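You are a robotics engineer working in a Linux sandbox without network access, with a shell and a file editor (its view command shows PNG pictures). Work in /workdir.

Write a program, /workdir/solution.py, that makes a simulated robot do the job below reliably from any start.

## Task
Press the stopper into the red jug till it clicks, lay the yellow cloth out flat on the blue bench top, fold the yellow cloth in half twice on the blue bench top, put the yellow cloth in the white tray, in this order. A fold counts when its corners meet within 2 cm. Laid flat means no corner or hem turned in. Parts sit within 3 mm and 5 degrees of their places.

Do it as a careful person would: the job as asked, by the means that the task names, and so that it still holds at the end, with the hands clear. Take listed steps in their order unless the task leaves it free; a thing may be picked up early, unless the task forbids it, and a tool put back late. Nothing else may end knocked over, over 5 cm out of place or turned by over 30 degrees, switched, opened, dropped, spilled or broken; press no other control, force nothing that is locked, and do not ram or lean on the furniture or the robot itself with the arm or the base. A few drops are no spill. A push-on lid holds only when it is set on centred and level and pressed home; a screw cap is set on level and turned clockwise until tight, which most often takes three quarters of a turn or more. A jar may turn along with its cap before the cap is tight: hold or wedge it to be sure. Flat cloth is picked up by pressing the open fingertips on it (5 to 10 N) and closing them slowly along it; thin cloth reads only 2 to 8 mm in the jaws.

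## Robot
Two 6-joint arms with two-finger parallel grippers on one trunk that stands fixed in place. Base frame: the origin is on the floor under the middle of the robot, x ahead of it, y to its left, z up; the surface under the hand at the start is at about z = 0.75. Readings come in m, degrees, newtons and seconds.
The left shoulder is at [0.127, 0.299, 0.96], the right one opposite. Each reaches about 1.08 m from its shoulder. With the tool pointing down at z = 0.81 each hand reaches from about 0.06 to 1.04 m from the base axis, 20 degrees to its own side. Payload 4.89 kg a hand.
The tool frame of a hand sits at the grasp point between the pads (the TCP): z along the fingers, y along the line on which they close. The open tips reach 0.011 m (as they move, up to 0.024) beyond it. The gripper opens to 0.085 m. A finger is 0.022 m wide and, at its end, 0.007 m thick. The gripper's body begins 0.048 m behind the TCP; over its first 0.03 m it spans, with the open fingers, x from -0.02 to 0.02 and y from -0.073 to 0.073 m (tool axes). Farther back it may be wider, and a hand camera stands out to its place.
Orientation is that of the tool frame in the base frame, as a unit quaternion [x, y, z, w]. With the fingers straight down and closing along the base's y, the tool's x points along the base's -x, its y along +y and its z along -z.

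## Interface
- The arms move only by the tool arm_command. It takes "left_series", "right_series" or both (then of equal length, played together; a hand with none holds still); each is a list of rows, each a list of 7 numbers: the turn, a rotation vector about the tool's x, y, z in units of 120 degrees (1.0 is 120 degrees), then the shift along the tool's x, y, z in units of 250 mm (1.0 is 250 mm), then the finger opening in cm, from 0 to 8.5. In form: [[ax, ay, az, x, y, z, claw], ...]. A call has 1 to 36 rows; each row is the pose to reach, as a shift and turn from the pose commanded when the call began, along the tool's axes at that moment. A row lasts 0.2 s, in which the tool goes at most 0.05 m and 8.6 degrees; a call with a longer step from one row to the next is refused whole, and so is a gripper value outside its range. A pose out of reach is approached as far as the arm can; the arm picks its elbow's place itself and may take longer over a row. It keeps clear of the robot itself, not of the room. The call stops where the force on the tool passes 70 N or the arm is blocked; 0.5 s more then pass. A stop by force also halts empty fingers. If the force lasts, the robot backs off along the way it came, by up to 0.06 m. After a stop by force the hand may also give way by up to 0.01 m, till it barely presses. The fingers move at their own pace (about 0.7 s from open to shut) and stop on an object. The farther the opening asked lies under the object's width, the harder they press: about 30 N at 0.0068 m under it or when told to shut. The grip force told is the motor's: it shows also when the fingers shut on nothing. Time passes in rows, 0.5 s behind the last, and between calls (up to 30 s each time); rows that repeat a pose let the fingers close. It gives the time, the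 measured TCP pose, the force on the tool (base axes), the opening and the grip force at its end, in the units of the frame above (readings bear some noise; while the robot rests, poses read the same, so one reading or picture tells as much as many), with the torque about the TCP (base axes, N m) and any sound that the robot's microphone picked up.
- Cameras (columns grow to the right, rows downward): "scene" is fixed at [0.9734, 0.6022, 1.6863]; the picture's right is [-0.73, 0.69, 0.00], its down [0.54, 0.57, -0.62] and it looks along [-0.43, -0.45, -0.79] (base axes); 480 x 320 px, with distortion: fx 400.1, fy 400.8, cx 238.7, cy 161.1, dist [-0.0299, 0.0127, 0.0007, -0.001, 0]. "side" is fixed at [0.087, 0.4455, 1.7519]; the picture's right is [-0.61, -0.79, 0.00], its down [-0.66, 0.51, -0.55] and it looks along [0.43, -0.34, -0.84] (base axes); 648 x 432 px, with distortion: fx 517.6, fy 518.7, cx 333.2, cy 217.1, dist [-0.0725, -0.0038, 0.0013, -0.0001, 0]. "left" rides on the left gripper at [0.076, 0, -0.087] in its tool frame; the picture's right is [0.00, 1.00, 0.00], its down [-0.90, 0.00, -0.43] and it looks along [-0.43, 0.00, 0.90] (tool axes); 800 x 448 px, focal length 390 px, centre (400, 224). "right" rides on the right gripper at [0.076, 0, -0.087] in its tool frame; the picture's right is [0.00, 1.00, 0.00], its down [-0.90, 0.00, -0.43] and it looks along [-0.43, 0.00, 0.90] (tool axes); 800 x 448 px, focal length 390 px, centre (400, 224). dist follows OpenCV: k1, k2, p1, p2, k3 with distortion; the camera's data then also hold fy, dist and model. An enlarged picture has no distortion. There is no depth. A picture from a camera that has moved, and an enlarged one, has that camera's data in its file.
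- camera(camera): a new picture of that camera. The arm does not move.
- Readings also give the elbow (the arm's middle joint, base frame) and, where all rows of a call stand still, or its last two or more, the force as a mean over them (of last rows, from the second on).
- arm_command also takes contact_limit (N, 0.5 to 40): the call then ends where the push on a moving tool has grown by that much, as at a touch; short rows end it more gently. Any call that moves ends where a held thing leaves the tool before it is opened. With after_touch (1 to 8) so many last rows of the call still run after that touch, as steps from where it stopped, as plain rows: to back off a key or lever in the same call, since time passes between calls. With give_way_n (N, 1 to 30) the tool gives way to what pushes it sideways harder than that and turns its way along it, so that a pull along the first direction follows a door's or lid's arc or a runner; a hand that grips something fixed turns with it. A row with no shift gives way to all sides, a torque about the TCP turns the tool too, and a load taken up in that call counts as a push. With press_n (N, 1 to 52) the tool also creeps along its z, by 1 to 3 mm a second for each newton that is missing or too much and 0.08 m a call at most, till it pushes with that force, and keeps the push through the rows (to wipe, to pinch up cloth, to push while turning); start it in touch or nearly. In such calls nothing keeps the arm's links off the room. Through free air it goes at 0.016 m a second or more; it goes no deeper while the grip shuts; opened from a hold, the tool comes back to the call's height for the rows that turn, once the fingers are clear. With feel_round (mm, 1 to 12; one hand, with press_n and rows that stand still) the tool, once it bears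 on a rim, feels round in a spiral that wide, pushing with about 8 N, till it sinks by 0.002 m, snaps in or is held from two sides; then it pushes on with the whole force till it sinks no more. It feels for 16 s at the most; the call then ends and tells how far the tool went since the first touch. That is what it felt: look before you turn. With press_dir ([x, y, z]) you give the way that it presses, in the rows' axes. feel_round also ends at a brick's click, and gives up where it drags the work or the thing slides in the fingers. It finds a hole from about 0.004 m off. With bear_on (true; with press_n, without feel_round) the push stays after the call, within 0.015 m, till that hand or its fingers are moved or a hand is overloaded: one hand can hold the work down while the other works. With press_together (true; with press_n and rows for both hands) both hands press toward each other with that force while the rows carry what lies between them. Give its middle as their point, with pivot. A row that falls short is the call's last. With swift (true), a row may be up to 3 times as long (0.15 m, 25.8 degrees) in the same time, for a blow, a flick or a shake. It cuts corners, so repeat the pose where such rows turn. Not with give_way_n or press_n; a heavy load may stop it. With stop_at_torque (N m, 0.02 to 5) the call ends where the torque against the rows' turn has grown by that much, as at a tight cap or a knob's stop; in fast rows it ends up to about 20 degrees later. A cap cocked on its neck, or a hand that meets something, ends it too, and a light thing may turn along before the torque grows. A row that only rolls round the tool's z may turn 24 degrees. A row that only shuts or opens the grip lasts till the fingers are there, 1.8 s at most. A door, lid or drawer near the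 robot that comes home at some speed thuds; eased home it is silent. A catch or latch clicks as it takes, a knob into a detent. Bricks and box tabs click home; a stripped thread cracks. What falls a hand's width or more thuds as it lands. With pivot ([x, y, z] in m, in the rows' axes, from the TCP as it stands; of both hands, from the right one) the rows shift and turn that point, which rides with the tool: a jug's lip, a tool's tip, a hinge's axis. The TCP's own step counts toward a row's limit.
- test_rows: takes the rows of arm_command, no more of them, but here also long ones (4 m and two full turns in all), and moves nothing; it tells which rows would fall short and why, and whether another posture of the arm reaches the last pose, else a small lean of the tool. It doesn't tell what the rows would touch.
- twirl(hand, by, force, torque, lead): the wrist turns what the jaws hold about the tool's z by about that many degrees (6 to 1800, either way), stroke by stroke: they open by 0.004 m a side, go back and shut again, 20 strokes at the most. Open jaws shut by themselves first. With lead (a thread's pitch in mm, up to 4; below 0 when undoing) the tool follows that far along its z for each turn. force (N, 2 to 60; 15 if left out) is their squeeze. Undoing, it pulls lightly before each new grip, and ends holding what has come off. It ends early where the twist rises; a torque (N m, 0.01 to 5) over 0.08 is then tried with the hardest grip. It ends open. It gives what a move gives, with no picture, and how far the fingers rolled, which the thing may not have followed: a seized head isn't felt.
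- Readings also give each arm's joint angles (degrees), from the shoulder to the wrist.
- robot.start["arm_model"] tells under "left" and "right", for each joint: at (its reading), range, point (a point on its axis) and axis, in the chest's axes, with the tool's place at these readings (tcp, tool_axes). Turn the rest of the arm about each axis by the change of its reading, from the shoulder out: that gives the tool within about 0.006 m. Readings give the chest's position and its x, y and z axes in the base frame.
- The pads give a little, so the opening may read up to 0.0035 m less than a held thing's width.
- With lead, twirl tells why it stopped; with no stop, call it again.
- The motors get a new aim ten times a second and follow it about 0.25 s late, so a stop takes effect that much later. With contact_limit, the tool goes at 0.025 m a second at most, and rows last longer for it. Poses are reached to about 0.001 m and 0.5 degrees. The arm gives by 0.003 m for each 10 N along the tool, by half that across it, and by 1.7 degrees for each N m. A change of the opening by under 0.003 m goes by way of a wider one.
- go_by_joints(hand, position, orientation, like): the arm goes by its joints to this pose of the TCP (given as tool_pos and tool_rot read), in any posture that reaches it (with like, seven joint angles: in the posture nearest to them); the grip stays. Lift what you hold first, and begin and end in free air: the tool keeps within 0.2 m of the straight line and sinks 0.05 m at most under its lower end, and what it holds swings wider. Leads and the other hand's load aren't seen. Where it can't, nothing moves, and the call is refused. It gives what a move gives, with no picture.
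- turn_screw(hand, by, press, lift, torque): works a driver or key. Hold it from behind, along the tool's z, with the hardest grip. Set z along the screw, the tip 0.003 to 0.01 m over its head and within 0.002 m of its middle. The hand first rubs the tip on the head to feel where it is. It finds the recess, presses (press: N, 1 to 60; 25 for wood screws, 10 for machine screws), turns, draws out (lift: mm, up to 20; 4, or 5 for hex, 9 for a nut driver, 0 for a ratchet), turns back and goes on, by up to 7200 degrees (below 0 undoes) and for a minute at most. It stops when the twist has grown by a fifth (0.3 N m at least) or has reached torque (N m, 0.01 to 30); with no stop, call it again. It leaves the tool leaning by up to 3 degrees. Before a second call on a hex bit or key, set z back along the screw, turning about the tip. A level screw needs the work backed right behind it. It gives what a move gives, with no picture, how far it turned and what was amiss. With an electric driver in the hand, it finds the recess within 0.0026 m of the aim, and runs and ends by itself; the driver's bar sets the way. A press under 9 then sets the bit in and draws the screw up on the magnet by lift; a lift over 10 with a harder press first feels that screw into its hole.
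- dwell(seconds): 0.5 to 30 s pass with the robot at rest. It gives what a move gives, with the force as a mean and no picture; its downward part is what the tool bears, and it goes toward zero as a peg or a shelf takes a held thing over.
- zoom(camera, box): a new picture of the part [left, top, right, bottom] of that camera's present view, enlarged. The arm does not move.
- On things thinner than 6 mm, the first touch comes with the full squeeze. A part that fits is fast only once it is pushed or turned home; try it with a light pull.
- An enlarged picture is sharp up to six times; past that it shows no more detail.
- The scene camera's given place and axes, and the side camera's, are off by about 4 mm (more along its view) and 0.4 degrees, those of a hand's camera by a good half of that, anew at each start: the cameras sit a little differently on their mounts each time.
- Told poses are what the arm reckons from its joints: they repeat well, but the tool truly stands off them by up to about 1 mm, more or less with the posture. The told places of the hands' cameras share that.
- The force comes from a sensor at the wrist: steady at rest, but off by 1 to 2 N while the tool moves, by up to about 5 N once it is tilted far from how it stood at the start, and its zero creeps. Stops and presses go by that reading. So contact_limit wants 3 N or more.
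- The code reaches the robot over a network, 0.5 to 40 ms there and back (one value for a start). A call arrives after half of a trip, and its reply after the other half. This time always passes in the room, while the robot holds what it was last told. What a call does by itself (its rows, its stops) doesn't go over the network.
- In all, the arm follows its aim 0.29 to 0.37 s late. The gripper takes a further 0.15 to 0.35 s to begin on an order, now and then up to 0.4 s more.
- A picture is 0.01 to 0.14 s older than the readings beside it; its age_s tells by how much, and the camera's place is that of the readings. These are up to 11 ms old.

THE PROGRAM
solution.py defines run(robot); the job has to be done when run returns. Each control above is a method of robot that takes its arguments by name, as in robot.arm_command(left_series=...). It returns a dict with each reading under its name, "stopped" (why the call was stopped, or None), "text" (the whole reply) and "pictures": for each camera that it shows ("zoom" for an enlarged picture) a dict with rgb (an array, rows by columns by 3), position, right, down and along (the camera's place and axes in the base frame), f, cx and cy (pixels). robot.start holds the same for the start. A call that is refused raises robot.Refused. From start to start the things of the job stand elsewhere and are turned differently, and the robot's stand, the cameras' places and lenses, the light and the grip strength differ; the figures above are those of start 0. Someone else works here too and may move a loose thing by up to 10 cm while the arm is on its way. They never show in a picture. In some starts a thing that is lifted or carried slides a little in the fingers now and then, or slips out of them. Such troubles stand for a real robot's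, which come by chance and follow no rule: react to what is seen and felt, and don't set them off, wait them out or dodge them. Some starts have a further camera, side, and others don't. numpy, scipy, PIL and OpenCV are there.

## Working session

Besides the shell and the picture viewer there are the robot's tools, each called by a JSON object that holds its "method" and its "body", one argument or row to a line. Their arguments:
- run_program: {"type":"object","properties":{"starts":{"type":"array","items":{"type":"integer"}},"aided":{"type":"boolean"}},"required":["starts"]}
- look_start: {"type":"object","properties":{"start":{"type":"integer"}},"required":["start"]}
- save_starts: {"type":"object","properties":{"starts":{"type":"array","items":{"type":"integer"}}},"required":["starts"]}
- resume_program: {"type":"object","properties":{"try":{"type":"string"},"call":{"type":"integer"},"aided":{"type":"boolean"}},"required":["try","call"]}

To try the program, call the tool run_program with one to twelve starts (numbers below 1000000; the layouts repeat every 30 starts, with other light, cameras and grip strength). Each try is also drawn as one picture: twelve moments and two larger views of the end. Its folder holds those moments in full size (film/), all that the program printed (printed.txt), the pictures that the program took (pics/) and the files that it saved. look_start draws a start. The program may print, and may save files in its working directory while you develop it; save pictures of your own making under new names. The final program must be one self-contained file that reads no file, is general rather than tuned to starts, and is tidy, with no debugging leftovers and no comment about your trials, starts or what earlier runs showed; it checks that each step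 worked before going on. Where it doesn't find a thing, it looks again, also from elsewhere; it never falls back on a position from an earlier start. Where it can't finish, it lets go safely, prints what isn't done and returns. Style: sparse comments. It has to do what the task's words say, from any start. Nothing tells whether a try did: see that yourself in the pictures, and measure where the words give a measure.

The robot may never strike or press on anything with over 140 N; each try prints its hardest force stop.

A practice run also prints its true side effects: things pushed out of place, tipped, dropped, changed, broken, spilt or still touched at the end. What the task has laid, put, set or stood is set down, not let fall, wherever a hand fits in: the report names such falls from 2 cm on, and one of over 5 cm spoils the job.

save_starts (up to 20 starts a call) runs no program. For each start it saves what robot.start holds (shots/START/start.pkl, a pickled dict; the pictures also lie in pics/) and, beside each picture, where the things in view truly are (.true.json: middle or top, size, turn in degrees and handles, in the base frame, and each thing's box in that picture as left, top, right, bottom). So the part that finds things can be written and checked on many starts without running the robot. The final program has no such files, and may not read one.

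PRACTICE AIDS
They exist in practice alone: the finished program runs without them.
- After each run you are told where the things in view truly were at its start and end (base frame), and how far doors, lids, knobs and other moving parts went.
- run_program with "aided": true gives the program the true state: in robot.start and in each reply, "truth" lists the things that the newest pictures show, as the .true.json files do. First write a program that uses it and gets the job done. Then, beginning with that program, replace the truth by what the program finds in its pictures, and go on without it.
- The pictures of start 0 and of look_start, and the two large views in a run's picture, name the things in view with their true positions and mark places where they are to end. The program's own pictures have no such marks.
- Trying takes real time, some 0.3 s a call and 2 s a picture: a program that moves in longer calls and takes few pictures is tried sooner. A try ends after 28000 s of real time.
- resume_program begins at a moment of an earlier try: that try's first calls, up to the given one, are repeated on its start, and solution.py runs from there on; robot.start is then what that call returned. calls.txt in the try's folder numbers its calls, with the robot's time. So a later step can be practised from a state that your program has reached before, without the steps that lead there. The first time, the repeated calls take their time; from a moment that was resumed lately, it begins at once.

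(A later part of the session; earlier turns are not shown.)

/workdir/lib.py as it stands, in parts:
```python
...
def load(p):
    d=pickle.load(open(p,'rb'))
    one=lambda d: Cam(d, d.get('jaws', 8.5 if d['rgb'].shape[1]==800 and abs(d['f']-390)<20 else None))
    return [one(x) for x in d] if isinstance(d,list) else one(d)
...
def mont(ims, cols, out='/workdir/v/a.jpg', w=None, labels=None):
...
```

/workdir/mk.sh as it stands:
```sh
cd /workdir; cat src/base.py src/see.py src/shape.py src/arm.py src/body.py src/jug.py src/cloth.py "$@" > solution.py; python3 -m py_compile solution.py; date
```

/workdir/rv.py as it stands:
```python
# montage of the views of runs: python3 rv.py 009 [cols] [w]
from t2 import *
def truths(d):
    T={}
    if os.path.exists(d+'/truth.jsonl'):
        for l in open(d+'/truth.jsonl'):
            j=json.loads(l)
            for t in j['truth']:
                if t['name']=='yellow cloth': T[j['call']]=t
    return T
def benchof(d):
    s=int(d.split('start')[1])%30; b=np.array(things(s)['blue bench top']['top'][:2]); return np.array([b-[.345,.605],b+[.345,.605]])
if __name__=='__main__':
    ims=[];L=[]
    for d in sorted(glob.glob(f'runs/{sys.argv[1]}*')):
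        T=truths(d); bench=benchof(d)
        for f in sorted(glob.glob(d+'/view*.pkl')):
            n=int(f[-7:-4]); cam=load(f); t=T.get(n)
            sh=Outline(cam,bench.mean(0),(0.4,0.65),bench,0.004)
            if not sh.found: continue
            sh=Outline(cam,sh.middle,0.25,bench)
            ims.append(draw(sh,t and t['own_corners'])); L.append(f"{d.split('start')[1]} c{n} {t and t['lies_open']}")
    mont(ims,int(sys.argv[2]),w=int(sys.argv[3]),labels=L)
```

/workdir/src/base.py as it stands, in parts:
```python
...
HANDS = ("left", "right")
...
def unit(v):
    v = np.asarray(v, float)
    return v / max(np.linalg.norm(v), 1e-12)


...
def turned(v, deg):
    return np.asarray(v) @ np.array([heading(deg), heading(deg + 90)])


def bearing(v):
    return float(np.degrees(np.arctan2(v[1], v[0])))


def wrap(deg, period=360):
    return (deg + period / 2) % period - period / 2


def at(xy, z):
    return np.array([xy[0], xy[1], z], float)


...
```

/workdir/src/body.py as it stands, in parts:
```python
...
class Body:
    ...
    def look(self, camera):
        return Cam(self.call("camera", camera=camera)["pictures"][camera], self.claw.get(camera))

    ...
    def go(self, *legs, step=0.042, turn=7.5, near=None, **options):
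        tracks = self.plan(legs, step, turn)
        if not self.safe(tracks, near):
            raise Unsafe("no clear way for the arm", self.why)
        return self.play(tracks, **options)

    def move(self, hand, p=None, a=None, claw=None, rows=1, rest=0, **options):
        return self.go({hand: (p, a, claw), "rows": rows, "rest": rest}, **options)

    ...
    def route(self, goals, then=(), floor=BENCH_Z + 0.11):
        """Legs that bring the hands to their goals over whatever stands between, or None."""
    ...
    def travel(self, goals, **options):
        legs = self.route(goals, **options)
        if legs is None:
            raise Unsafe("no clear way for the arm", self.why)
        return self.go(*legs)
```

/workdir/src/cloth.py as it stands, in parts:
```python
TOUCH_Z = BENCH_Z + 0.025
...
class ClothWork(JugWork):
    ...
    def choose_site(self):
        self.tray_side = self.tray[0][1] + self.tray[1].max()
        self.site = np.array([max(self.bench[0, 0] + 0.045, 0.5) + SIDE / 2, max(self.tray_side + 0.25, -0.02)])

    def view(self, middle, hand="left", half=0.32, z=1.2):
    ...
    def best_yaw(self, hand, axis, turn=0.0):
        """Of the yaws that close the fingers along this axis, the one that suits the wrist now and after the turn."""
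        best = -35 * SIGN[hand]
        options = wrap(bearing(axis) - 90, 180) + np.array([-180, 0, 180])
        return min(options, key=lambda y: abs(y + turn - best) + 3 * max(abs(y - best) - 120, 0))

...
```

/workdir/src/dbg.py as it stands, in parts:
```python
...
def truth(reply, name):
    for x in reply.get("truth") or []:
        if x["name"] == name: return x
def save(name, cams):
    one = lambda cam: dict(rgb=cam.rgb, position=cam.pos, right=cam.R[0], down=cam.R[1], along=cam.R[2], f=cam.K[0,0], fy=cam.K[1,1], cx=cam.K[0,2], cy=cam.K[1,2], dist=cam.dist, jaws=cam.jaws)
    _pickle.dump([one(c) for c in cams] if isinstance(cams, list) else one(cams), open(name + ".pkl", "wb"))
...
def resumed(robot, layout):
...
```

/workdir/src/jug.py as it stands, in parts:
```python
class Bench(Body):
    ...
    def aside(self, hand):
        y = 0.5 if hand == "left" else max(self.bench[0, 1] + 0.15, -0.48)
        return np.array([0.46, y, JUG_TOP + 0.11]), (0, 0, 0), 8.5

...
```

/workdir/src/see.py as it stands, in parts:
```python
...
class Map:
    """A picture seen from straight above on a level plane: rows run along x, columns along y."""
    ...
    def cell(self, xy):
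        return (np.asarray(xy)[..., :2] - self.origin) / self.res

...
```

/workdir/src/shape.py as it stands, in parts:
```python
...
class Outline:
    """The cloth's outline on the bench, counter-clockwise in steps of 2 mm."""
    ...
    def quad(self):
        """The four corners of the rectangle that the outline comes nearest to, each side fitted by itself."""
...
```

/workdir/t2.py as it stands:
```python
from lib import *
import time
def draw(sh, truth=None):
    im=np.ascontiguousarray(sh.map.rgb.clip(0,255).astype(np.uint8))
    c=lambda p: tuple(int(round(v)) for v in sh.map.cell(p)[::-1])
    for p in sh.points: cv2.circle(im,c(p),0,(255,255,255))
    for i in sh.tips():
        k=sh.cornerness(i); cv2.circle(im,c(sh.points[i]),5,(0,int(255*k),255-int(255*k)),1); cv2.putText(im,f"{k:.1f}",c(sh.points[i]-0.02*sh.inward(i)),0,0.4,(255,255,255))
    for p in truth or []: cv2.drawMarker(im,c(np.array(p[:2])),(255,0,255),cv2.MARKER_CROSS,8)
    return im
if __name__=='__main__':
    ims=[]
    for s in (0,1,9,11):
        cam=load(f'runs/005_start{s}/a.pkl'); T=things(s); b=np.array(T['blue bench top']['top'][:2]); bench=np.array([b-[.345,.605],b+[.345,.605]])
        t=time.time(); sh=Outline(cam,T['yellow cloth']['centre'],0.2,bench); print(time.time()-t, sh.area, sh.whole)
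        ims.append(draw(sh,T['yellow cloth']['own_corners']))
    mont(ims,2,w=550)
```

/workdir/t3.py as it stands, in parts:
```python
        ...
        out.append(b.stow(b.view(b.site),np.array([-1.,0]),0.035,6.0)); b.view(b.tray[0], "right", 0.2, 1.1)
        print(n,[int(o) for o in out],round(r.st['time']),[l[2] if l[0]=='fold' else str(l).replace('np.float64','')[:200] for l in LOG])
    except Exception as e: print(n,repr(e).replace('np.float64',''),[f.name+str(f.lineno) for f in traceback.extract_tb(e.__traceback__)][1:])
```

{"method": "run_program", "body": {
  "starts": [23,24,25,26,27,28,5,6,18,9,3,8],
  "aided": true
}}

```text
start 23: the program ran to its end; ended at 327 s after 184 calls; force stops 0; side effects: none; picture: runs/015_start23/film.png
truly, at the start (base frame, m): small red jug middle [0.616, 0.256, 0.842], turned 102.0 degrees; small black stopper middle [0.545, 0.423, 0.77], turned -47.0 degrees; yellow cloth middle [0.773, 0.261, 0.77], its own corners [[0.675, 0.286, 0.754], [0.728, 0.163, 0.751], [0.763, 0.218, 0.782], [0.804, 0.327, 0.751]], 29% lying open; blue bench top top [0.825, -0.02, 0.75], turned -90.0 degrees; tray top [0.695, -0.34, 0.754], turned -90.0 degrees; white tray middle [0.695, -0.34, 0.766], turned -90.0 degrees
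truly, at the end (base frame, m): small red jug middle [0.574, 0.463, 0.842], turned 102.0 degrees; small black stopper middle [0.572, 0.475, 0.931], turned -47.0 degrees; yellow cloth middle [0.676, -0.089, 0.762], its own corners [[0.699, -0.223, 0.753], [0.722, -0.016, 0.766], [0.716, -0.15, 0.751], [0.486, -0.108, 0.751]], 40% lying open; blue bench top top [0.825, -0.02, 0.75], turned -90.0 degrees; tray top [0.695, -0.34, 0.754], turned -90.0 degrees; white tray middle [0.695, -0.34, 0.766], turned -90.0 degrees
EXC

start 24: the program ran to its end; ended at 350 s after 176 calls; force stops 0; side effects: pc cloth is still touched; picture: runs/015_start24/film.png
truly, at the start (base frame, m): small red jug middle [0.6, 0.306, 0.842], turned -81.0 degrees; small black stopper middle [0.761, 0.243, 0.77], turned 82.0 degrees; yellow cloth middle [0.92, 0.163, 0.77], its own corners [[0.827, 0.172, 0.764], [0.917, 0.072, 0.751], [0.946, 0.047, 0.757], [0.944, 0.283, 0.751]], 27% lying open; blue bench top top [0.875, -0.12, 0.75], turned -90.0 degrees; tray top [0.745, -0.44, 0.754], turned -90.0 degrees
truly, at the end (base frame, m): small red jug middle [0.594, 0.431, 0.842], turned -81.0 degrees; small black stopper middle [0.596, 0.419, 0.931], turned 80.0 degrees; yellow cloth middle [0.75, -0.03, 0.753], its own corners [[0.584, 0.136, 0.751], [0.903, 0.12, 0.759], [0.915, -0.188, 0.751], [0.597, -0.183, 0.809]], 98% lying open; blue bench top top [0.875, -0.12, 0.75], turned -90.0 degrees; tray top [0.745, -0.44, 0.754], turned -90.0 degrees; white tray middle [0.745, -0.44, 0.766], turned -90.0 degrees
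EXC

start 25: the program ran to its end; ended at 307 s after 175 calls; force stops 0; side effects: none; picture: runs/015_start25/film.png
truly, at the start (base frame, m): small red jug middle [0.495, 0.152, 0.842], turned 112.0 degrees; small black stopper middle [0.495, 0.462, 0.77], turned -51.0 degrees; yellow cloth middle [0.688, 0.252, 0.772], its own corners [[0.634, 0.32, 0.769], [0.659, 0.182, 0.751], [0.656, 0.17, 0.756], [0.714, 0.343, 0.751]], 24% lying open; blue bench top top [0.675, -0.02, 0.75], turned -90.0 degrees; tray top [0.545, -0.34, 0.754], turned -90.0 degrees; white tray middle [0.545, -0.34, 0.766], turned -90.0 degrees
truly, at the end (base frame, m): small red jug middle [0.397, 0.509, 0.842], turned 112.0 degrees; small black stopper middle [0.393, 0.52, 0.931], turned -55.0 degrees; yellow cloth middle [0.656, 0.04, 0.754], its own corners [[0.776, 0.022, 0.757], [0.755, 0.042, 0.751], [0.716, -0.064, 0.751], [0.708, -0.068, 0.751]], 31% lying open; blue bench top top [0.675, -0.02, 0.75], turned -90.0 degrees; tray top [0.545, -0.34, 0.754], turned -90.0 degrees; white tray middle [0.545, -0.34, 0.766], turned -90.0 degrees

start 26: the program ran to its end; ended at 324 s after 179 calls; force stops 0; side effects: none; picture: runs/015_start26/film.png
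truly, at the start (base frame, m): small red jug middle [0.496, 0.193, 0.842], turned 99.0 degrees; small black stopper middle [0.51, 0.367, 0.77], turned -180.0 degrees; yellow cloth middle [0.678, 0.283, 0.774], its own corners [[0.571, 0.309, 0.751], [0.666, 0.22, 0.751], [0.639, 0.22, 0.787], [0.696, 0.39, 0.751]], 23% lying open; blue bench top top [0.675, 0.03, 0.75], turned -90.0 degrees; tray top [0.545, -0.29, 0.754], turned -90.0 degrees; white tray middle [0.545, -0.29, 0.766], turned -90.0 degrees
truly, at the end (base frame, m): small red jug middle [0.398, 0.552, 0.842], turned 99.0 degrees; small black stopper middle [0.396, 0.564, 0.931], turned 180.0 degrees; yellow cloth middle [0.652, -0.082, 0.76], its own corners [[0.538, -0.056, 0.752], [0.811, -0.09, 0.751], [0.577, 0.019, 0.751], [0.573, -0.018, 0.751]], 36% lying open; blue bench top top [0.675, 0.03, 0.75], turned -90.0 degrees; tray top [0.545, -0.29, 0.754], turned -90.0 degrees; white tray middle [0.545, -0.29, 0.766], turned -90.0 degrees
EXC

start 27: the program ran to its end; ended at 68 s after 52 calls; force stops 0; side effects: pc jug on the floor; picture: runs/015_start27/film.png
truly, at the start (base frame, m): small red jug middle [0.444, 0.254, 0.842], turned 153.0 degrees; small black stopper middle [0.62, 0.488, 0.77], turned -18.0 degrees; yellow cloth middle [0.653, 0.277, 0.771], its own corners [[0.562, 0.272, 0.776], [0.645, 0.202, 0.756], [0.744, 0.153, 0.751], [0.643, 0.37, 0.75]], 32% lying open; blue bench top top [0.675, 0.03, 0.75], turned -90.0 degrees; tray top [0.545, -0.29, 0.754], turned -90.0 degrees; white tray middle [0.545, -0.29, 0.766], turned -90.0 degrees
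truly, at the end (base frame, m): small red jug middle [-0.534, 0.316, 0.03], turned -77.0 degrees; small black stopper middle [0.725, 0.359, 0.77], turned 10.0 degrees; yellow cloth middle [0.655, 0.275, 0.769], its own corners [[0.562, 0.272, 0.776], [0.645, 0.202, 0.756], [0.744, 0.153, 0.751], [0.654, 0.368, 0.751]], 30% lying open; blue bench top top [0.675, 0.03, 0.75], turned -90.0 degrees; tray top [0.545, -0.29, 0.754], turned -90.0 degrees
EXC

start 28: the program ran to its end; ended at 403 s after 203 calls; force stops 0; side effects: none; picture: runs/015_start28/film.png
truly, at the start (base frame, m): small red jug middle [0.647, 0.212, 0.842], turned 5.0 degrees; small black stopper middle [0.679, 0.535, 0.77], turned -73.0 degrees; yellow cloth middle [0.844, 0.267, 0.772], its own corners [[0.767, 0.308, 0.77], [0.825, 0.192, 0.751], [0.813, 0.217, 0.798], [0.886, 0.352, 0.751]], 25% lying open; blue bench top top [0.825, 0.03, 0.75], turned -90.0 degrees; tray top [0.695, -0.29, 0.754], turned -90.0 degrees; white tray middle [0.695, -0.29, 0.766], turned -90.0 degrees
truly, at the end (base frame, m): small red jug middle [0.533, 0.567, 0.842], turned 5.0 degrees; small black stopper middle [0.545, 0.568, 0.931], turned -73.0 degrees; yellow cloth middle [0.676, 0.073, 0.751], its own corners [[0.496, -0.077, 0.751], [0.805, -0.068, 0.751], [0.858, 0.218, 0.755], [0.542, 0.234, 0.751]], 98% lying open; blue bench top top [0.825, 0.03, 0.75], turned -90.0 degrees; tray top [0.695, -0.29, 0.754], turned -90.0 degrees; white tray middle [0.695, -0.29, 0.766], turned -90.0 degrees
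EXC

start 5: the program ran to its end; ended at 244 s after 131 calls; force stops 0; side effects: none; picture: runs/015_start5/film.png
truly, at the start (base frame, m): small red jug middle [0.678, 0.033, 0.842], turned 25.0 degrees; small black stopper middle [0.772, 0.427, 0.77], turned 173.0 degrees; yellow cloth middle [0.845, 0.186, 0.77], its own corners [[0.754, 0.198, 0.764], [0.827, 0.108, 0.755], [0.825, 0.097, 0.758], [0.858, 0.249, 0.75]], 24% lying open; blue bench top top [0.825, -0.07, 0.75], turned -90.0 degrees; tray top [0.695, -0.39, 0.754], turned -90.0 degrees; white tray middle [0.695, -0.39, 0.766], turned -90.0 degrees
truly, at the end (base frame, m): small red jug middle [0.529, 0.466, 0.842], turned 25.0 degrees; small black stopper middle [0.539, 0.471, 0.931], turned 172.0 degrees; yellow cloth middle [0.74, -0.342, 0.771], its own corners [[0.864, -0.271, 0.751], [0.779, -0.448, 0.756], [0.745, -0.409, 0.755], [0.72, -0.203, 0.758]], 33% lying open; blue bench top top [0.825, -0.07, 0.75], turned -90.0 degrees; tray top [0.695, -0.39, 0.754], turned -90.0 degrees; white tray middle [0.695, -0.39, 0.766], turned -90.0 degrees

start 6: the program ran to its end; ended at 358 s after 189 calls; force stops 0; side effects: none; picture: runs/015_start6/film.png
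truly, at the start (base frame, m): small red jug middle [0.669, 0.186, 0.842], turned -144.0 degrees; small black stopper middle [0.664, 0.318, 0.77], turned 68.0 degrees; yellow cloth middle [0.877, 0.183, 0.767], its own corners [[0.78, 0.223, 0.751], [0.859, 0.107, 0.751], [0.866, 0.068, 0.78], [0.949, 0.268, 0.751]], 33% lying open; blue bench top top [0.875, -0.07, 0.75], turned -90.0 degrees; tray top [0.745, -0.39, 0.754], turned -90.0 degrees
truly, at the end (base frame, m): small red jug middle [0.599, 0.471, 0.842], turned -144.0 degrees; small black stopper middle [0.59, 0.465, 0.931], turned 81.0 degrees; yellow cloth middle [0.743, -0.132, 0.761], its own corners [[0.808, -0.145, 0.751], [0.545, -0.057, 0.751], [0.651, -0.241, 0.751], [0.931, -0.155, 0.766]], 55% lying open; blue bench top top [0.875, -0.07, 0.75], turned -90.0 degrees; tray top [0.745, -0.39, 0.754], turned -90.0 degrees; white tray middle [0.745, -0.39, 0.766], turned -90.0 degrees
EXC

start 18: the program ran to its end; ended at 301 s after 173 calls; force stops 0; side effects: none; picture: runs/015_start18/film.png
truly, at the start (base frame, m): small red jug middle [0.64, 0.224, 0.842], turned -153.0 degrees; small black stopper middle [0.708, 0.438, 0.77], turned 81.0 degrees; yellow cloth middle [0.849, 0.342, 0.77], its own corners [[0.754, 0.339, 0.775], [0.835, 0.229, 0.757], [0.815, 0.272, 0.757], [0.84, 0.452, 0.751]], 25% lying open; blue bench top top [0.825, 0.03, 0.75], turned -90.0 degrees; tray top [0.695, -0.29, 0.754], turned -90.0 degrees; white tray middle [0.695, -0.29, 0.766], turned -90.0 degrees
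truly, at the end (base frame, m): small red jug middle [0.551, 0.57, 0.842], turned -153.0 degrees; small black stopper middle [0.54, 0.565, 0.931], turned 80.0 degrees; yellow cloth middle [0.699, 0.057, 0.751], its own corners [[0.521, -0.1, 0.751], [0.85, -0.114, 0.751], [0.877, 0.211, 0.752], [0.543, 0.237, 0.751]], 100% lying open; blue bench top top [0.825, 0.03, 0.75], turned -90.0 degrees; tray top [0.695, -0.29, 0.754], turned -90.0 degrees; white tray middle [0.695, -0.29, 0.766], turned -90.0 degrees
EXC

start 9: the program ran to its end; ended at 332 s after 184 calls; force stops 0; side effects: none; picture: runs/015_start9/film.png
truly, at the start (base frame, m): small red jug middle [0.456, 0.155, 0.842], turned -58.0 degrees; small black stopper middle [0.515, 0.283, 0.77], turned 6.0 degrees; yellow cloth middle [0.713, 0.253, 0.769], its own corners [[0.621, 0.269, 0.775], [0.671, 0.15, 0.77], [0.719, 0.153, 0.751], [0.721, 0.376, 0.751]], 27% lying open; blue bench top top [0.675, -0.02, 0.75], turned -90.0 degrees; tray top [0.545, -0.34, 0.754], turned -90.0 degrees; white tray middle [0.545, -0.34, 0.766], turned -90.0 degrees
truly, at the end (base frame, m): small red jug middle [0.389, 0.529, 0.842], turned -58.0 degrees; small black stopper middle [0.395, 0.519, 0.931], turned 6.0 degrees; yellow cloth middle [0.682, 0.026, 0.751], its own corners [[0.513, -0.141, 0.751], [0.846, -0.136, 0.755], [0.848, 0.189, 0.751], [0.52, 0.185, 0.751]], 98% lying open; blue bench top top [0.675, -0.02, 0.75], turned -90.0 degrees; tray top [0.545, -0.34, 0.754], turned -90.0 degrees; white tray middle [0.545, -0.34, 0.766], turned -90.0 degrees
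EXC

start 3: the program ran to its end; ended at 392 s after 217 calls; force stops 0; side effects: none; picture: runs/015_start3/film.png
truly, at the start (base frame, m): small red jug middle [0.672, 0.066, 0.842], turned 89.0 degrees; small black stopper middle [0.701, 0.323, 0.77], turned -100.0 degrees; yellow cloth middle [0.805, 0.139, 0.772], its own corners [[0.71, 0.2, 0.751], [0.759, 0.05, 0.751], [0.747, 0.107, 0.787], [0.841, 0.222, 0.75]], 26% lying open; blue bench top top [0.825, -0.07, 0.75], turned -90.0 degrees; tray top [0.695, -0.39, 0.754], turned -90.0 degrees; white tray middle [0.695, -0.39, 0.766], turned -90.0 degrees
truly, at the end (base frame, m): small red jug middle [0.545, 0.454, 0.842], turned 89.0 degrees; small black stopper middle [0.545, 0.466, 0.931], turned -101.0 degrees; yellow cloth middle [0.68, 0.013, 0.76], its own corners [[0.723, 0.146, 0.754], [0.67, -0.123, 0.751], [0.684, 0.059, 0.755], [0.73, 0.166, 0.751]], 31% lying open; blue bench top top [0.825, -0.07, 0.75], turned -90.0 degrees; tray top [0.695, -0.39, 0.754], turned -90.0 degrees; white tray middle [0.695, -0.39, 0.766], turned -90.0 degrees
EXC

start 8: the program ran to its end; ended at 319 s after 171 calls; force stops 0; side effects: none; picture: runs/015_start8/film.png
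truly, at the start (base frame, m): small red jug middle [0.782, 0.146, 0.842], turned -175.0 degrees; small black stopper middle [0.782, 0.469, 0.77], turned 87.0 degrees; yellow cloth middle [0.901, 0.272, 0.77], its own corners [[0.805, 0.299, 0.753], [0.844, 0.18, 0.769], [0.933, 0.147, 0.751], [0.923, 0.368, 0.751]], 31% lying open; blue bench top top [0.875, 0.03, 0.75], turned -90.0 degrees; tray top [0.745, -0.29, 0.754], turned -90.0 degrees; white tray middle [0.745, -0.29, 0.766], turned -90.0 degrees
truly, at the end (base frame, m): small red jug middle [0.602, 0.565, 0.842], turned -175.0 degrees; small black stopper middle [0.59, 0.564, 0.931], turned 94.0 degrees; yellow cloth middle [0.742, -0.287, 0.765], its own corners [[0.81, -0.375, 0.758], [0.75, -0.303, 0.755], [0.801, -0.373, 0.761], [0.818, -0.369, 0.759]], 22% lying open; blue bench top top [0.875, 0.03, 0.75], turned -90.0 degrees; tray top [0.745, -0.29, 0.754], turned -90.0 degrees; white tray middle [0.745, -0.29, 0.766], turned -90.0 degrees
```

```bash
cd /workdir; cut -c1-260 runs/015_start27/log.txt | sed -n 1,48p; for d in runs/015*; do echo $d $(tail -1 $d/log.txt | sed 's/np.float64//g' | cut -c1-160) $(grep -m1 VAR $d/log.txt); done
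```

```text
      c1 t2.4 {} l:8 p[0.6404 0.2701 1.2004] a[ -0. -22.   0.] f[-0.2  1.   0. ] g0.0852 0.1 r:8 p[ 0.6405 -0.1397  1.1996] a[ -0. -22.   0.] f[ 0.1 -1.5  0. ] g0.0852 0.1 
      c2 camera {'camera': 'left'}
      c3 camera {'camera': 'right'}
      c4 t6.7 {} l:15 p[0.4424 0.2456 1.0297] a[-90.   0.   0.] f[ 0.1 -0.1  0.2] g0.0852 0.1 r:15 p[ 0.4598 -0.4304  1.061 ] a[ 0. -0.  0.] f[-0.4 -0.2  0.5] g0.0852 0.0 
      c5 camera {'camera': 'left'}
      c6 t12.7 {} l:26 p[0.4273 0.2712 1.0299] a[90. -0.  0.] f[ 1.  -1.1  0.2] g0.0852 0.1 
      c7 camera {'camera': 'left'}
      c8 t15.6 {} l:10 p[0.6145 0.4885 0.8696] a[90. -0.  0.] f[-0.6  0.5  0. ] g0.0751 0.2 
      c9 camera {'camera': 'left'}
      c10 t17.2 {} l:4 p[0.6211 0.4864 0.7919] a[90. -0.  0.] f[ 0.  -0.3  0.7] g0.0751 0.2 
      c11 t18.6 {} l:1 p[0.6211 0.4864 0.7919] a[90. -0.  0.] f[-0.3 -0.5  0.1] g0.0384 0.1 
      c12 t20.3 {} l:3 p[0.6207 0.4865 0.8699] a[90.  0. -0.] f[ 0.  -0.5 -0.2] g0.0751 0.0 
      c13 t21.6 {} l:3 p[0.6209 0.4864 0.87  ] a[90. -0.  0.] f[ 0.4 -0.4 -0.4] g0.0751 0.0 
      c14 camera {'camera': 'left'}
      c15 t25.4 {} l:15 p[0.6411 0.2706 1.2001] a[  0. -22.  -0.] f[ 0.2  0.6 -0.4] g0.0852 0.0 r:15 p[ 0.6408 -0.14    1.1995] a[  0. -22.   0.] f[ 0.1 -1.3  0.3] g0.0852 0.1 
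      c16 camera {'camera': 'left'}
      c17 camera {'camera': 'right'}
      c18 t28.9 {} l:13 p[0.666  0.5673 0.87  ] a[-0. -0. -0.] f[-0.2  0.6  0.3] g0.0751 0.0 
      c19 camera {'camera': 'left'}
      c20 t30.4 {} l:4 p[0.6703 0.5657 0.7919] a[-0. -0. -0.] f[-0.3  0.   1.1] g0.0751 0.1 
      c21 t31.9 {} l:1 p[0.6703 0.5658 0.7919] a[-0. -0. -0.] f[-0.2 -0.1  0.9] g0.0479 22.9 
      c22 t33.8 {} l:6 p[0.6695 0.5655 1.0353] a[-0. -0. -0.] f[ 0.4 -0.3 -0.4] g0.0479 22.9 
      c23 t35.7 {} l:11 p[0.5414 0.3979 1.0331] a[-0. -0.  0.] f[ 1.   0.6 -0.9] g0.0384 0.0 ['heard: thud', 'stopped in row 8 (left hand): the held thing left the tool; the commanded pose is now the measured one']
      c24 camera {'camera': 'left'}
[35.7 39s c24] mouth [ 0.0381 -0.007 ]
      c25 t37.5 {} l:5 p[0.4732 0.2519 1.0362] a[-0.  0.  0.] f[ 0.4 -0.2  0.1] g0.0384 0.2 
      c26 camera {'camera': 'left'}
[37.5 41s c26] mouth [-0.0391  0.0065]
      c27 t38.7 {} l:2 p[0.4333 0.2575 1.0349] a[-0.  0.  0.] f[0.3 0.4 0.2] g0.0384 0.3 
      c28 camera {'camera': 'left'}
[38.7 43s c28] mouth [ 0.0019 -0.    ]
      c29 t40.1 {} l:3 p[0.4321 0.2578 0.969 ] a[-0.  0.  0.] f[ 0.3 -0.9  0.6] g0.0384 0.1 
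      c30 t41.9 {'contact_limit': 4} l:9 p[0.4333 0.2572 0.957 ] a[-0.  0.  0.] f[-1.2 -0.3  1.3] g0.0384 0.3 ["stopped in row 6 (left hand): the force on the tool changed by as much as was asked; the commanded pose now lies on the row's line, as far along as 
[41.9 45s c30] touch 0.0020999999999998797
      c31 t43.2 {} l:1 p[0.4333 0.2572 0.957 ] a[-0.  0.  0.] f[-0.4 -0.5 -0.1] g0.0653 0.1 
      c32 t45.3 {} l:2 p[0.4325 0.2576 0.9905] a[-0.  0.  0.] f[0.5 0.1 0.7] g0.0 21.8 
      c33 t47.5 {'contact_limit': 4} l:8 p[0.4325 0.2574 0.962 ] a[-0.  0.  0.] f[-0.1 -0.1  1. ] g0.0 22.2 
      c34 t49.2 {'press_n': 25} l:5 p[0.4333 0.258  0.9397] a[-0.  0.  0.] f[-0.3  1.9 15.9] g0.0 17.4 
[49.2 49s c34] top 0.9397 False
      c35 t51.2 {} l:3 p[0.4329 0.2571 1.0242] a[-0.  0.  0.] f[-0.5 -1.   0.2] g0.0848 0.0 ['heard: thud, thud']
      c36 t54.8 {} l:14 p[0.4427 0.2471 1.0306] a[-90.  -0.  -0.] f[ 0.1 -0.5  0.1] g0.0848 0.1 r:14 p[ 0.4609 -0.43    1.0593] a[ 0. -0. -0.] f[-0.1  0.3  0.1] g0.0852 0.2 
      c37 camera {'camera': 'left'}
      c38 t58.5 {} l:15 p[0.6406 0.2693 1.199 ] a[  0. -22.   0.] f[-0.2 -0.4  0. ] g0.0848 0.0 r:15 p[ 0.6395 -0.1406  1.2012] a[ -0. -22.   0.] f[-0.1 -1.6 -0.5] g0.0852 0.1 
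      c39 camera {'camera': 'left'}
      c40 camera {'camera': 'right'}
      c41 t60.7 {} l:7 p[0.52   0.4006 1.2005] a[ -0. -22.   0.] f[ 0.   0.5 -0.2] g0.0848 0.0 r:7 p[ 0.5198 -0.1397  1.1996] a[ -0. -22.   0.] f[ 0.3 -1.4 -0.6] g0.0852 0.1 
      c42 camera {'camera': 'left'}
      c43 camera {'camera': 'right'}
runs/015_start18 <run_path>.Failed: the cloth could not be laid flat [84.2 106s c47] VAR 0.18 0.03 0
runs/015_start23 <run_path>.Failed: the cloth could not be laid flat [73.4 92s c41] VAR 0.26 0.03 30
runs/015_start24 <run_path>.Failed: the cloth could not be laid flat [81.3 108s c41] VAR 0.1 0.06 0
runs/015_start25 [306.6 756s c175] view 0.0 False [75.5 107s c41] VAR 0.18 0.03 0
runs/015_start26 <run_path>.Failed: the cloth could not be laid flat [80.8 104s c42] VAR 0.18 0.03 30
runs/015_start27 <run_path>.Failed: the red jug was not found
runs/015_start28 <run_path>.Failed: the cloth could not be laid flat [87.3 132s c42] VAR 0.1 0.03 30
runs/015_start3 <run_path>.Failed: the cloth could not be laid flat [78.2 90s c41] VAR 0.26 0.06 0
runs/015_start5 [243.6 643s c131] view 0.3311918021831142 (True, array([ 0.7477, -0.3421])) [85.0 117s c47] VAR 0.18 0.03 0
runs/015_start6 <run_path>.Failed: the cloth could not be laid flat [77.6 108s c42] VAR 0.18 0.06 0
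runs/015_start8 [318.8 954s c171] view 0.2228469592336823 (True, array([ 0.7521, -0.2822])) [83.2 114s c51] VAR 0.1 0.06 30
runs/015_start9 <run_path>.Failed: the cloth could not be laid flat [77.7 100s c41] VAR 0.18 0.06 0
```

View /workdir/runs/015_start27/film.png

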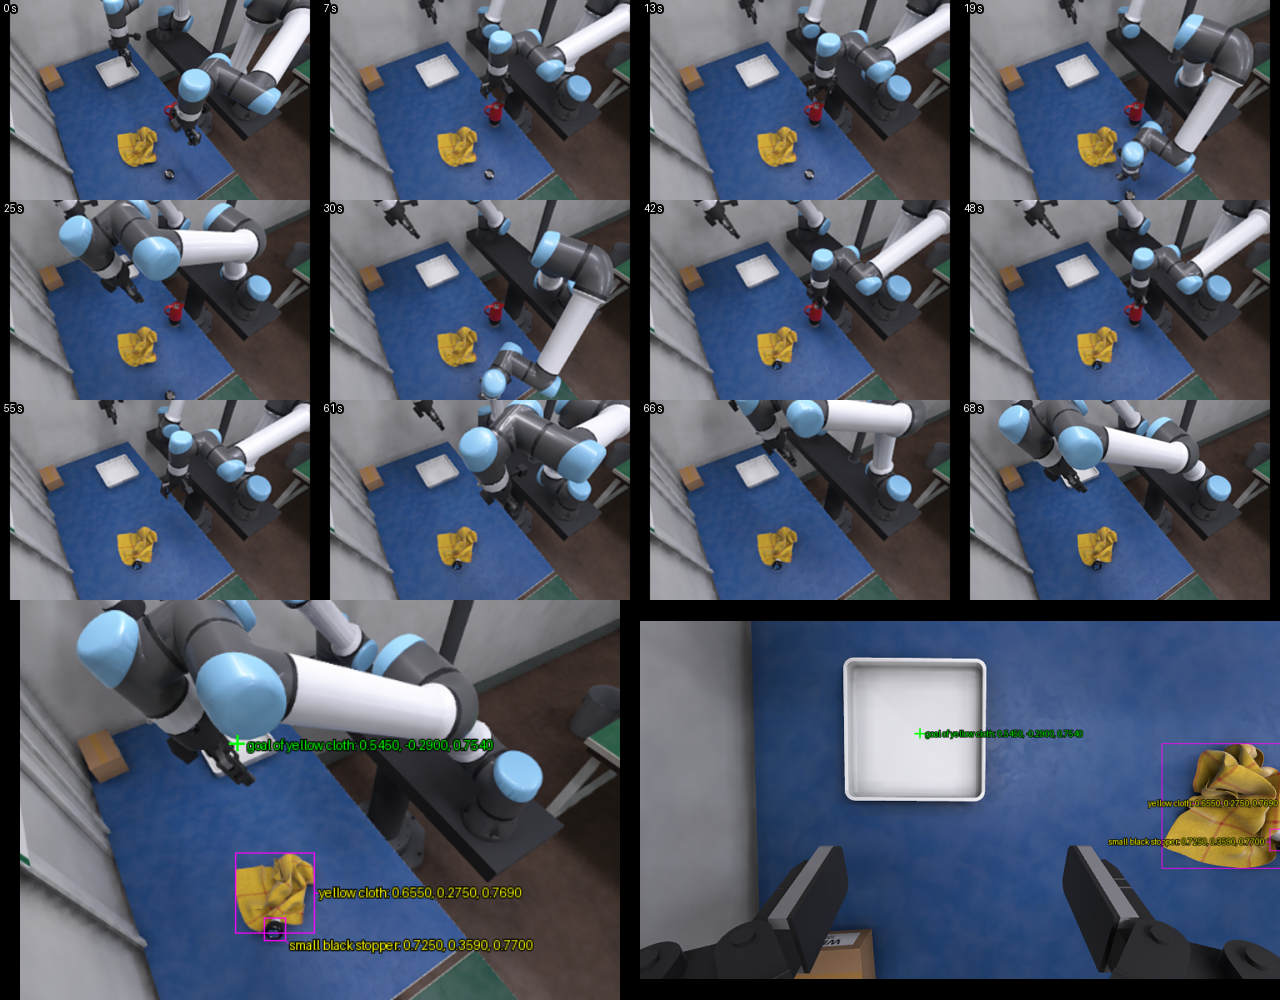

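```bash
cd /workdir && cat > rv2.py <<'E'
from rv import *
import re
def events(d):
    ev={}; cur=[]
    for l in open(d+'/log.txt'):
        m=re.match(r'\[(\S+) \S+ c(\d+)\] (\S+) ?(.*)',l)
        if not m: continue
        if m[3]=='view': ev[int(m[2])]=cur; cur=[]
        else: cur.append((m[3],m[4].replace('np.float64','')))
    return ev
def tag(ev):
    t=''
    for k,r in ev:
        if k=='VAR': t+=r.replace('0.','.')+' '
        if k in('smooth','trail','fold','stow','stopped','untuck','comb'): t+=k[:4]+' '
        if k=='no': t+='NO '
    return t
if __name__=='__main__':
    ims=[];L=[];cols=int(sys.argv[2]); skip=int(sys.argv[4]) if len(sys.argv)>4 else 0
    for d in sorted(glob.glob(f'runs/{sys.argv[1]}*')):
        if len(sys.argv)>5 and d.split('start')[1] not in sys.argv[5].split(','): continue
        T=truths(d); bench=benchof(d); E=events(d); k=0
        for f in sorted(glob.glob(d+'/view*.pkl'))[skip:]:
            n=int(f[-7:-4]); cam=load(f); t=T.get(n)
            sh=Outline(cam,bench.mean(0),(0.4,0.65),bench,0.004)
            if not sh.found: continue
            m=Map(cam,sh.middle,0.23,0.001,0.752); im=np.ascontiguousarray(m.rgb.clip(0,255).astype(np.uint8))
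            for p in t['own_corners'] if t else []: cv2.circle(im,tuple(int(v) for v in m.cell(np.array(p))[::-1]),5,(255,0,255),-1)
            cv2.putText(im,tag(E.get(n,[])),(5,450),0,1.0,(255,255,255),2)
            ims.append(im); L.append(f"{d.split('start')[1]} c{n} {t and t['lies_open']}"); k+=1
        while k%cols: ims.append(np.zeros((10,10,3),np.uint8)); L.append(''); k+=1
    mont(ims,cols,w=int(sys.argv[3]),labels=L)
E
python3 rv2.py 015 12 160 2; for d in runs/015*; do echo ${d:14} $(grep -m1 VAR $d/log.txt | cut -d' ' -f5) $(grep -c taut $d/log.txt) $(grep "lifted" $d/log.txt | sed 's/.*lifted //; s/0\.00//g; s/[][,]//g; s/None//; s/stopped in.*/X/; s/\.[0-9])/)/g' | tr '\n' '|' | tr -d ' ' | cut -c1-10)  $(grep "lifted" $d/log.txt | sed 's/.*lifted //; s/0\.00//g; s/[][,]//g; s/None//; s/stopped in.*/X/; s/\.[0-9])/)/g' | tr '\n' '|'); done
```

```text
18 0.18 0 (233)|(241 (2 33) |(2 41) (2 34) |(08 0) (2 42) X|(2 41) (2 41) |(2 38) (2 36) |(2 42) (2 41) |(24 3) (24 3) |
23 0.26 0 (290)|(230 (29 0) |(23 0) (31 5) |(23 1) (23 1) |(23 3) (29 0) |(21 0) (23 4) X|(29 1) (21 0) X|(23 2) (23 0) |(29 2) (23 2) |(16 0) (23 4) X|
24 0.1 6 (2811)|(28 (28 11) |(28 7) (28 15) |(28 35) (24 8) |(0.0104 35) (2 13) |(24 8) (24 4) |(16 35) (2 8) |(2 35) (0.0 0) |(24 8) (2 10) |
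25 0.18 3 (219)|(232 (2 19) |(23 2) (23 1) |(29 3) |(35 6) (2 28) |(2 16) (2 24) |(2 23) (23 1) |(35 5) (0.0128 24) |(2 0) X|
26 0.18 0 (312)|(312 (31 2) |(31 2) (19 19) |(19 15) (24 9) |(19 11) (19 13) |(24 2) (29 2) |(29 2) (19 12) |(24 2) (17 7) |(0.0 16) X|
27 0
28 0.1 5 (2814)|(21 (28 14) |(2 13) (0.0 26) |(0.0 0) (32 14) X|(2 4) |(0.0 26) (36 3) |(0.0 25) X|(4 32) (32 6) |(28 12) (24 5) |(24 6) (32 8) |(2 7) (24 9) |(2 10) (2 5) |
3 0.26 0 (290)|(150 (29 0) |(15 0) (21 24) X|(65 1) (25 0) X|(25 0) (25 5) |(25 4) (11 0) X|(29 1) (21 14) |(25 20) (29 0) |(32 1) (29 0) |(25 1) (25 0) |(25 0) (21 0) X|(29 0) (32 0) X|(4 5) |
5 0.18 2 (295)|(326 (29 5) |(32 6) (96 25) |(19 8) (0.012 30) |(19 35) (19 37) |(19 1) (36 9) |(16 29) |
6 0.18 0 (315)|(192 (31 5) |(19 2) (43 11) |(28 4) (37 6) |(28 3) (28 4) |(19 19) (19 29) |(19 0) (28 4) X|(43 9) |(4 6) (31 4) |(19 21) (25 3) |(25 1) (19 12) |
8 0.1 4 (9626)|(36 (96 26) |(36 4) (29 32) |(19 12) (29 7) |(24 6) (19 32) |(17 10) (19 10) |(24 6) (19 11) |(36 5) (36 32) |(29 32) |
9 0.18 6 (327)|(324 (32 7) |(32 4) |(2 36) (15 32) |(2 24) (41 9) |(28 5) (36 8) |(2 32) (24 2) |(08 0) (2 1) X|(2 37) (24 3) |(2 37) (2 36) |
```

View /workdir/v/a.jpg

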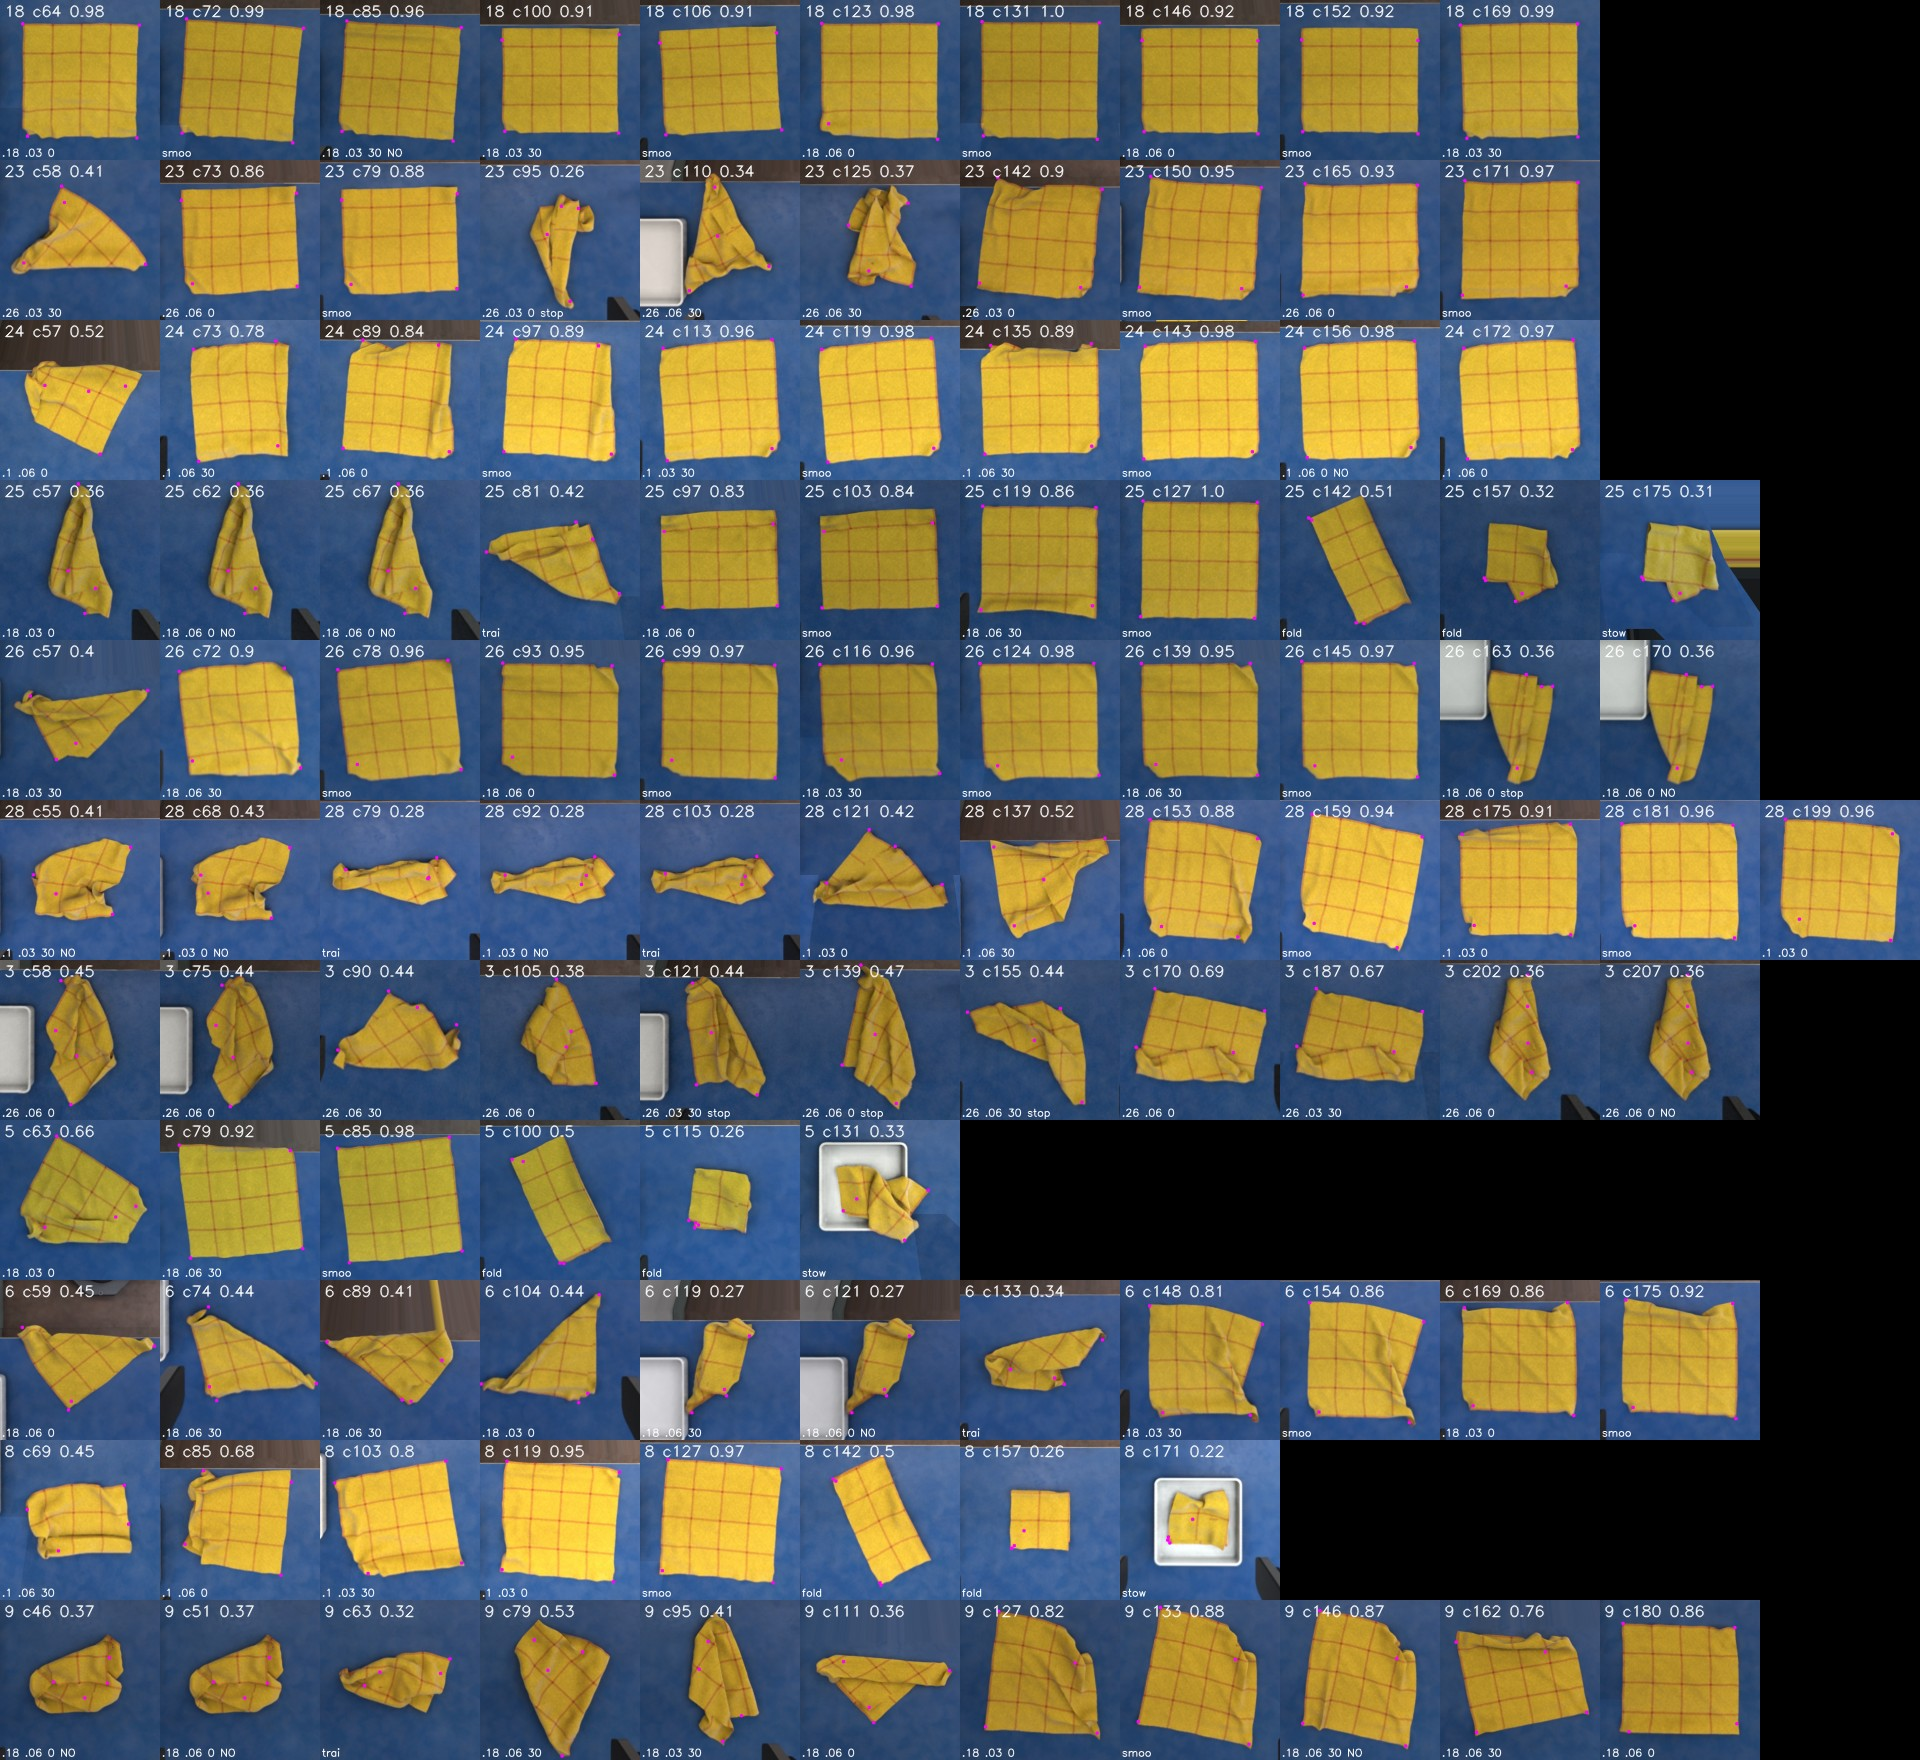

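```bash
cd /workdir && cat > src/e4.py <<'E'

def setup(robot, layout, jug):
    b = resumed(robot, layout)
    T = {}
    import glob
    for f in glob.glob(f'/workdir/shots/{layout}/pics/*.true.json'):
        for t in _json.load(open(f))['things']: T[t['name']] = t
    c = np.array(T['blue bench top']['top'][:2]); b.bench = np.array([c - [.345, .605], c + [.345, .605]])
    b.tray = (c + [-.13, -.32], np.array([.115, .115]), 0.0, True); b.jug = np.array(jug); b.stoppered = True
    b.shut, b.pull = 0.0, True
    b.choose_site()
    return b

def corners(b):
    return np.array(truth(b.now, "yellow cloth")["own_corners"])

def shots(b, hand, xy, out, name):
    """pictures of a corner from three sides"""
    for k, d in enumerate((-55, 0, 55)):
        o = turned(out, d)
        yaw = b.best_yaw(hand, turned(o, 90))
        for yaw in (wrap(bearing(o) - 180), wrap(bearing(o) - 180) + 360, wrap(bearing(o) - 180) - 360):
            g = {hand: (at(xy + 0.045 * o, TOUCH_Z + 0.02), yaw, 8.5)}
            if b.route(g):
                b.travel(g); save(f"shot{name}{k}", b.look(hand)); break

@guarded
def run(robot):
    b = setup(robot, 26, (0.396, 0.564))
    sh = b.view(b.site); C = corners(b); q = sh.quad()
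    b.log(C, q)
    for hand, d in (("left", (-1, 1)), ("right", (1, -1))):
        c = q[(q @ d).argmax()]; out = unit(c - q.mean(0))
        b.travel({HANDS[hand == "left"]: b.aside(HANDS[hand == "left"])})
        shots(b, hand, c - 0.025 * out, out, hand)
    for axis in (0, 90):
        for hand, d in (("left", (-1, 1)), ("right", (1, -1))):
            c = q[(q @ d).argmax()]; out = unit(c - q.mean(0))
            xy = c - 0.035 * out
            b.travel({hand: (at(xy, TOUCH_Z + 0.05), b.best_yaw(hand, turned(out, axis)), 0.6), HANDS[hand == "left"]: b.aside(HANDS[hand == "left"])})
            b.move(hand, at(xy, TOUCH_Z + 0.006), step=0.012)
            b.go({hand: (), "rows": 4}, {hand: (None, None, 7.0), "rows": 6, "ease": True}, press_n=9)
            b.move(hand, at(xy, TOUCH_Z + 0.06))
        sh = b.view(b.site); b.log(corners(b))
E
sh mk.sh src/dbg.py src/e4.py; sed -n 97,100p runs/015_start26/calls.txt | cut -c1-100
```

```text
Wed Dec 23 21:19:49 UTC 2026
97 182.9 s arm_command
98 186.8 s arm_command
99 186.8 s camera
100 190.7 s arm_command
```

{"method": "resume_program", "body": {
  "try": "015_start26",
  "call": 99,
  "aided": true
}}

```text
start 26: the program ran to its end; ended at 270 s after 36 calls; force stops 0; side effects: none; picture: runs/016_start26/film.png
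truly, at the start (base frame, m): small red jug middle [0.496, 0.193, 0.842], turned 99.0 degrees; small black stopper middle [0.51, 0.367, 0.77], turned -180.0 degrees; yellow cloth middle [0.678, 0.283, 0.774], its own corners [[0.571, 0.309, 0.751], [0.666, 0.22, 0.751], [0.639, 0.22, 0.787], [0.696, 0.39, 0.751]], 23% lying open; blue bench top top [0.675, 0.03, 0.75], turned -90.0 degrees; tray top [0.545, -0.29, 0.754], turned -90.0 degrees; white tray middle [0.545, -0.29, 0.766], turned -90.0 degrees
truly, at the end (base frame, m): small red jug middle [0.398, 0.552, 0.842], turned 99.0 degrees; small black stopper middle [0.396, 0.564, 0.931], turned 180.0 degrees; yellow cloth middle [0.655, 0.092, 0.752], its own corners [[0.492, -0.069, 0.751], [0.755, -0.047, 0.751], [0.829, 0.245, 0.754], [0.503, 0.257, 0.76]], 95% lying open; blue bench top top [0.675, 0.03, 0.75], turned -90.0 degrees; tray top [0.545, -0.29, 0.754], turned -90.0 degrees; white tray middle [0.545, -0.29, 0.766], turned -90.0 degrees
```

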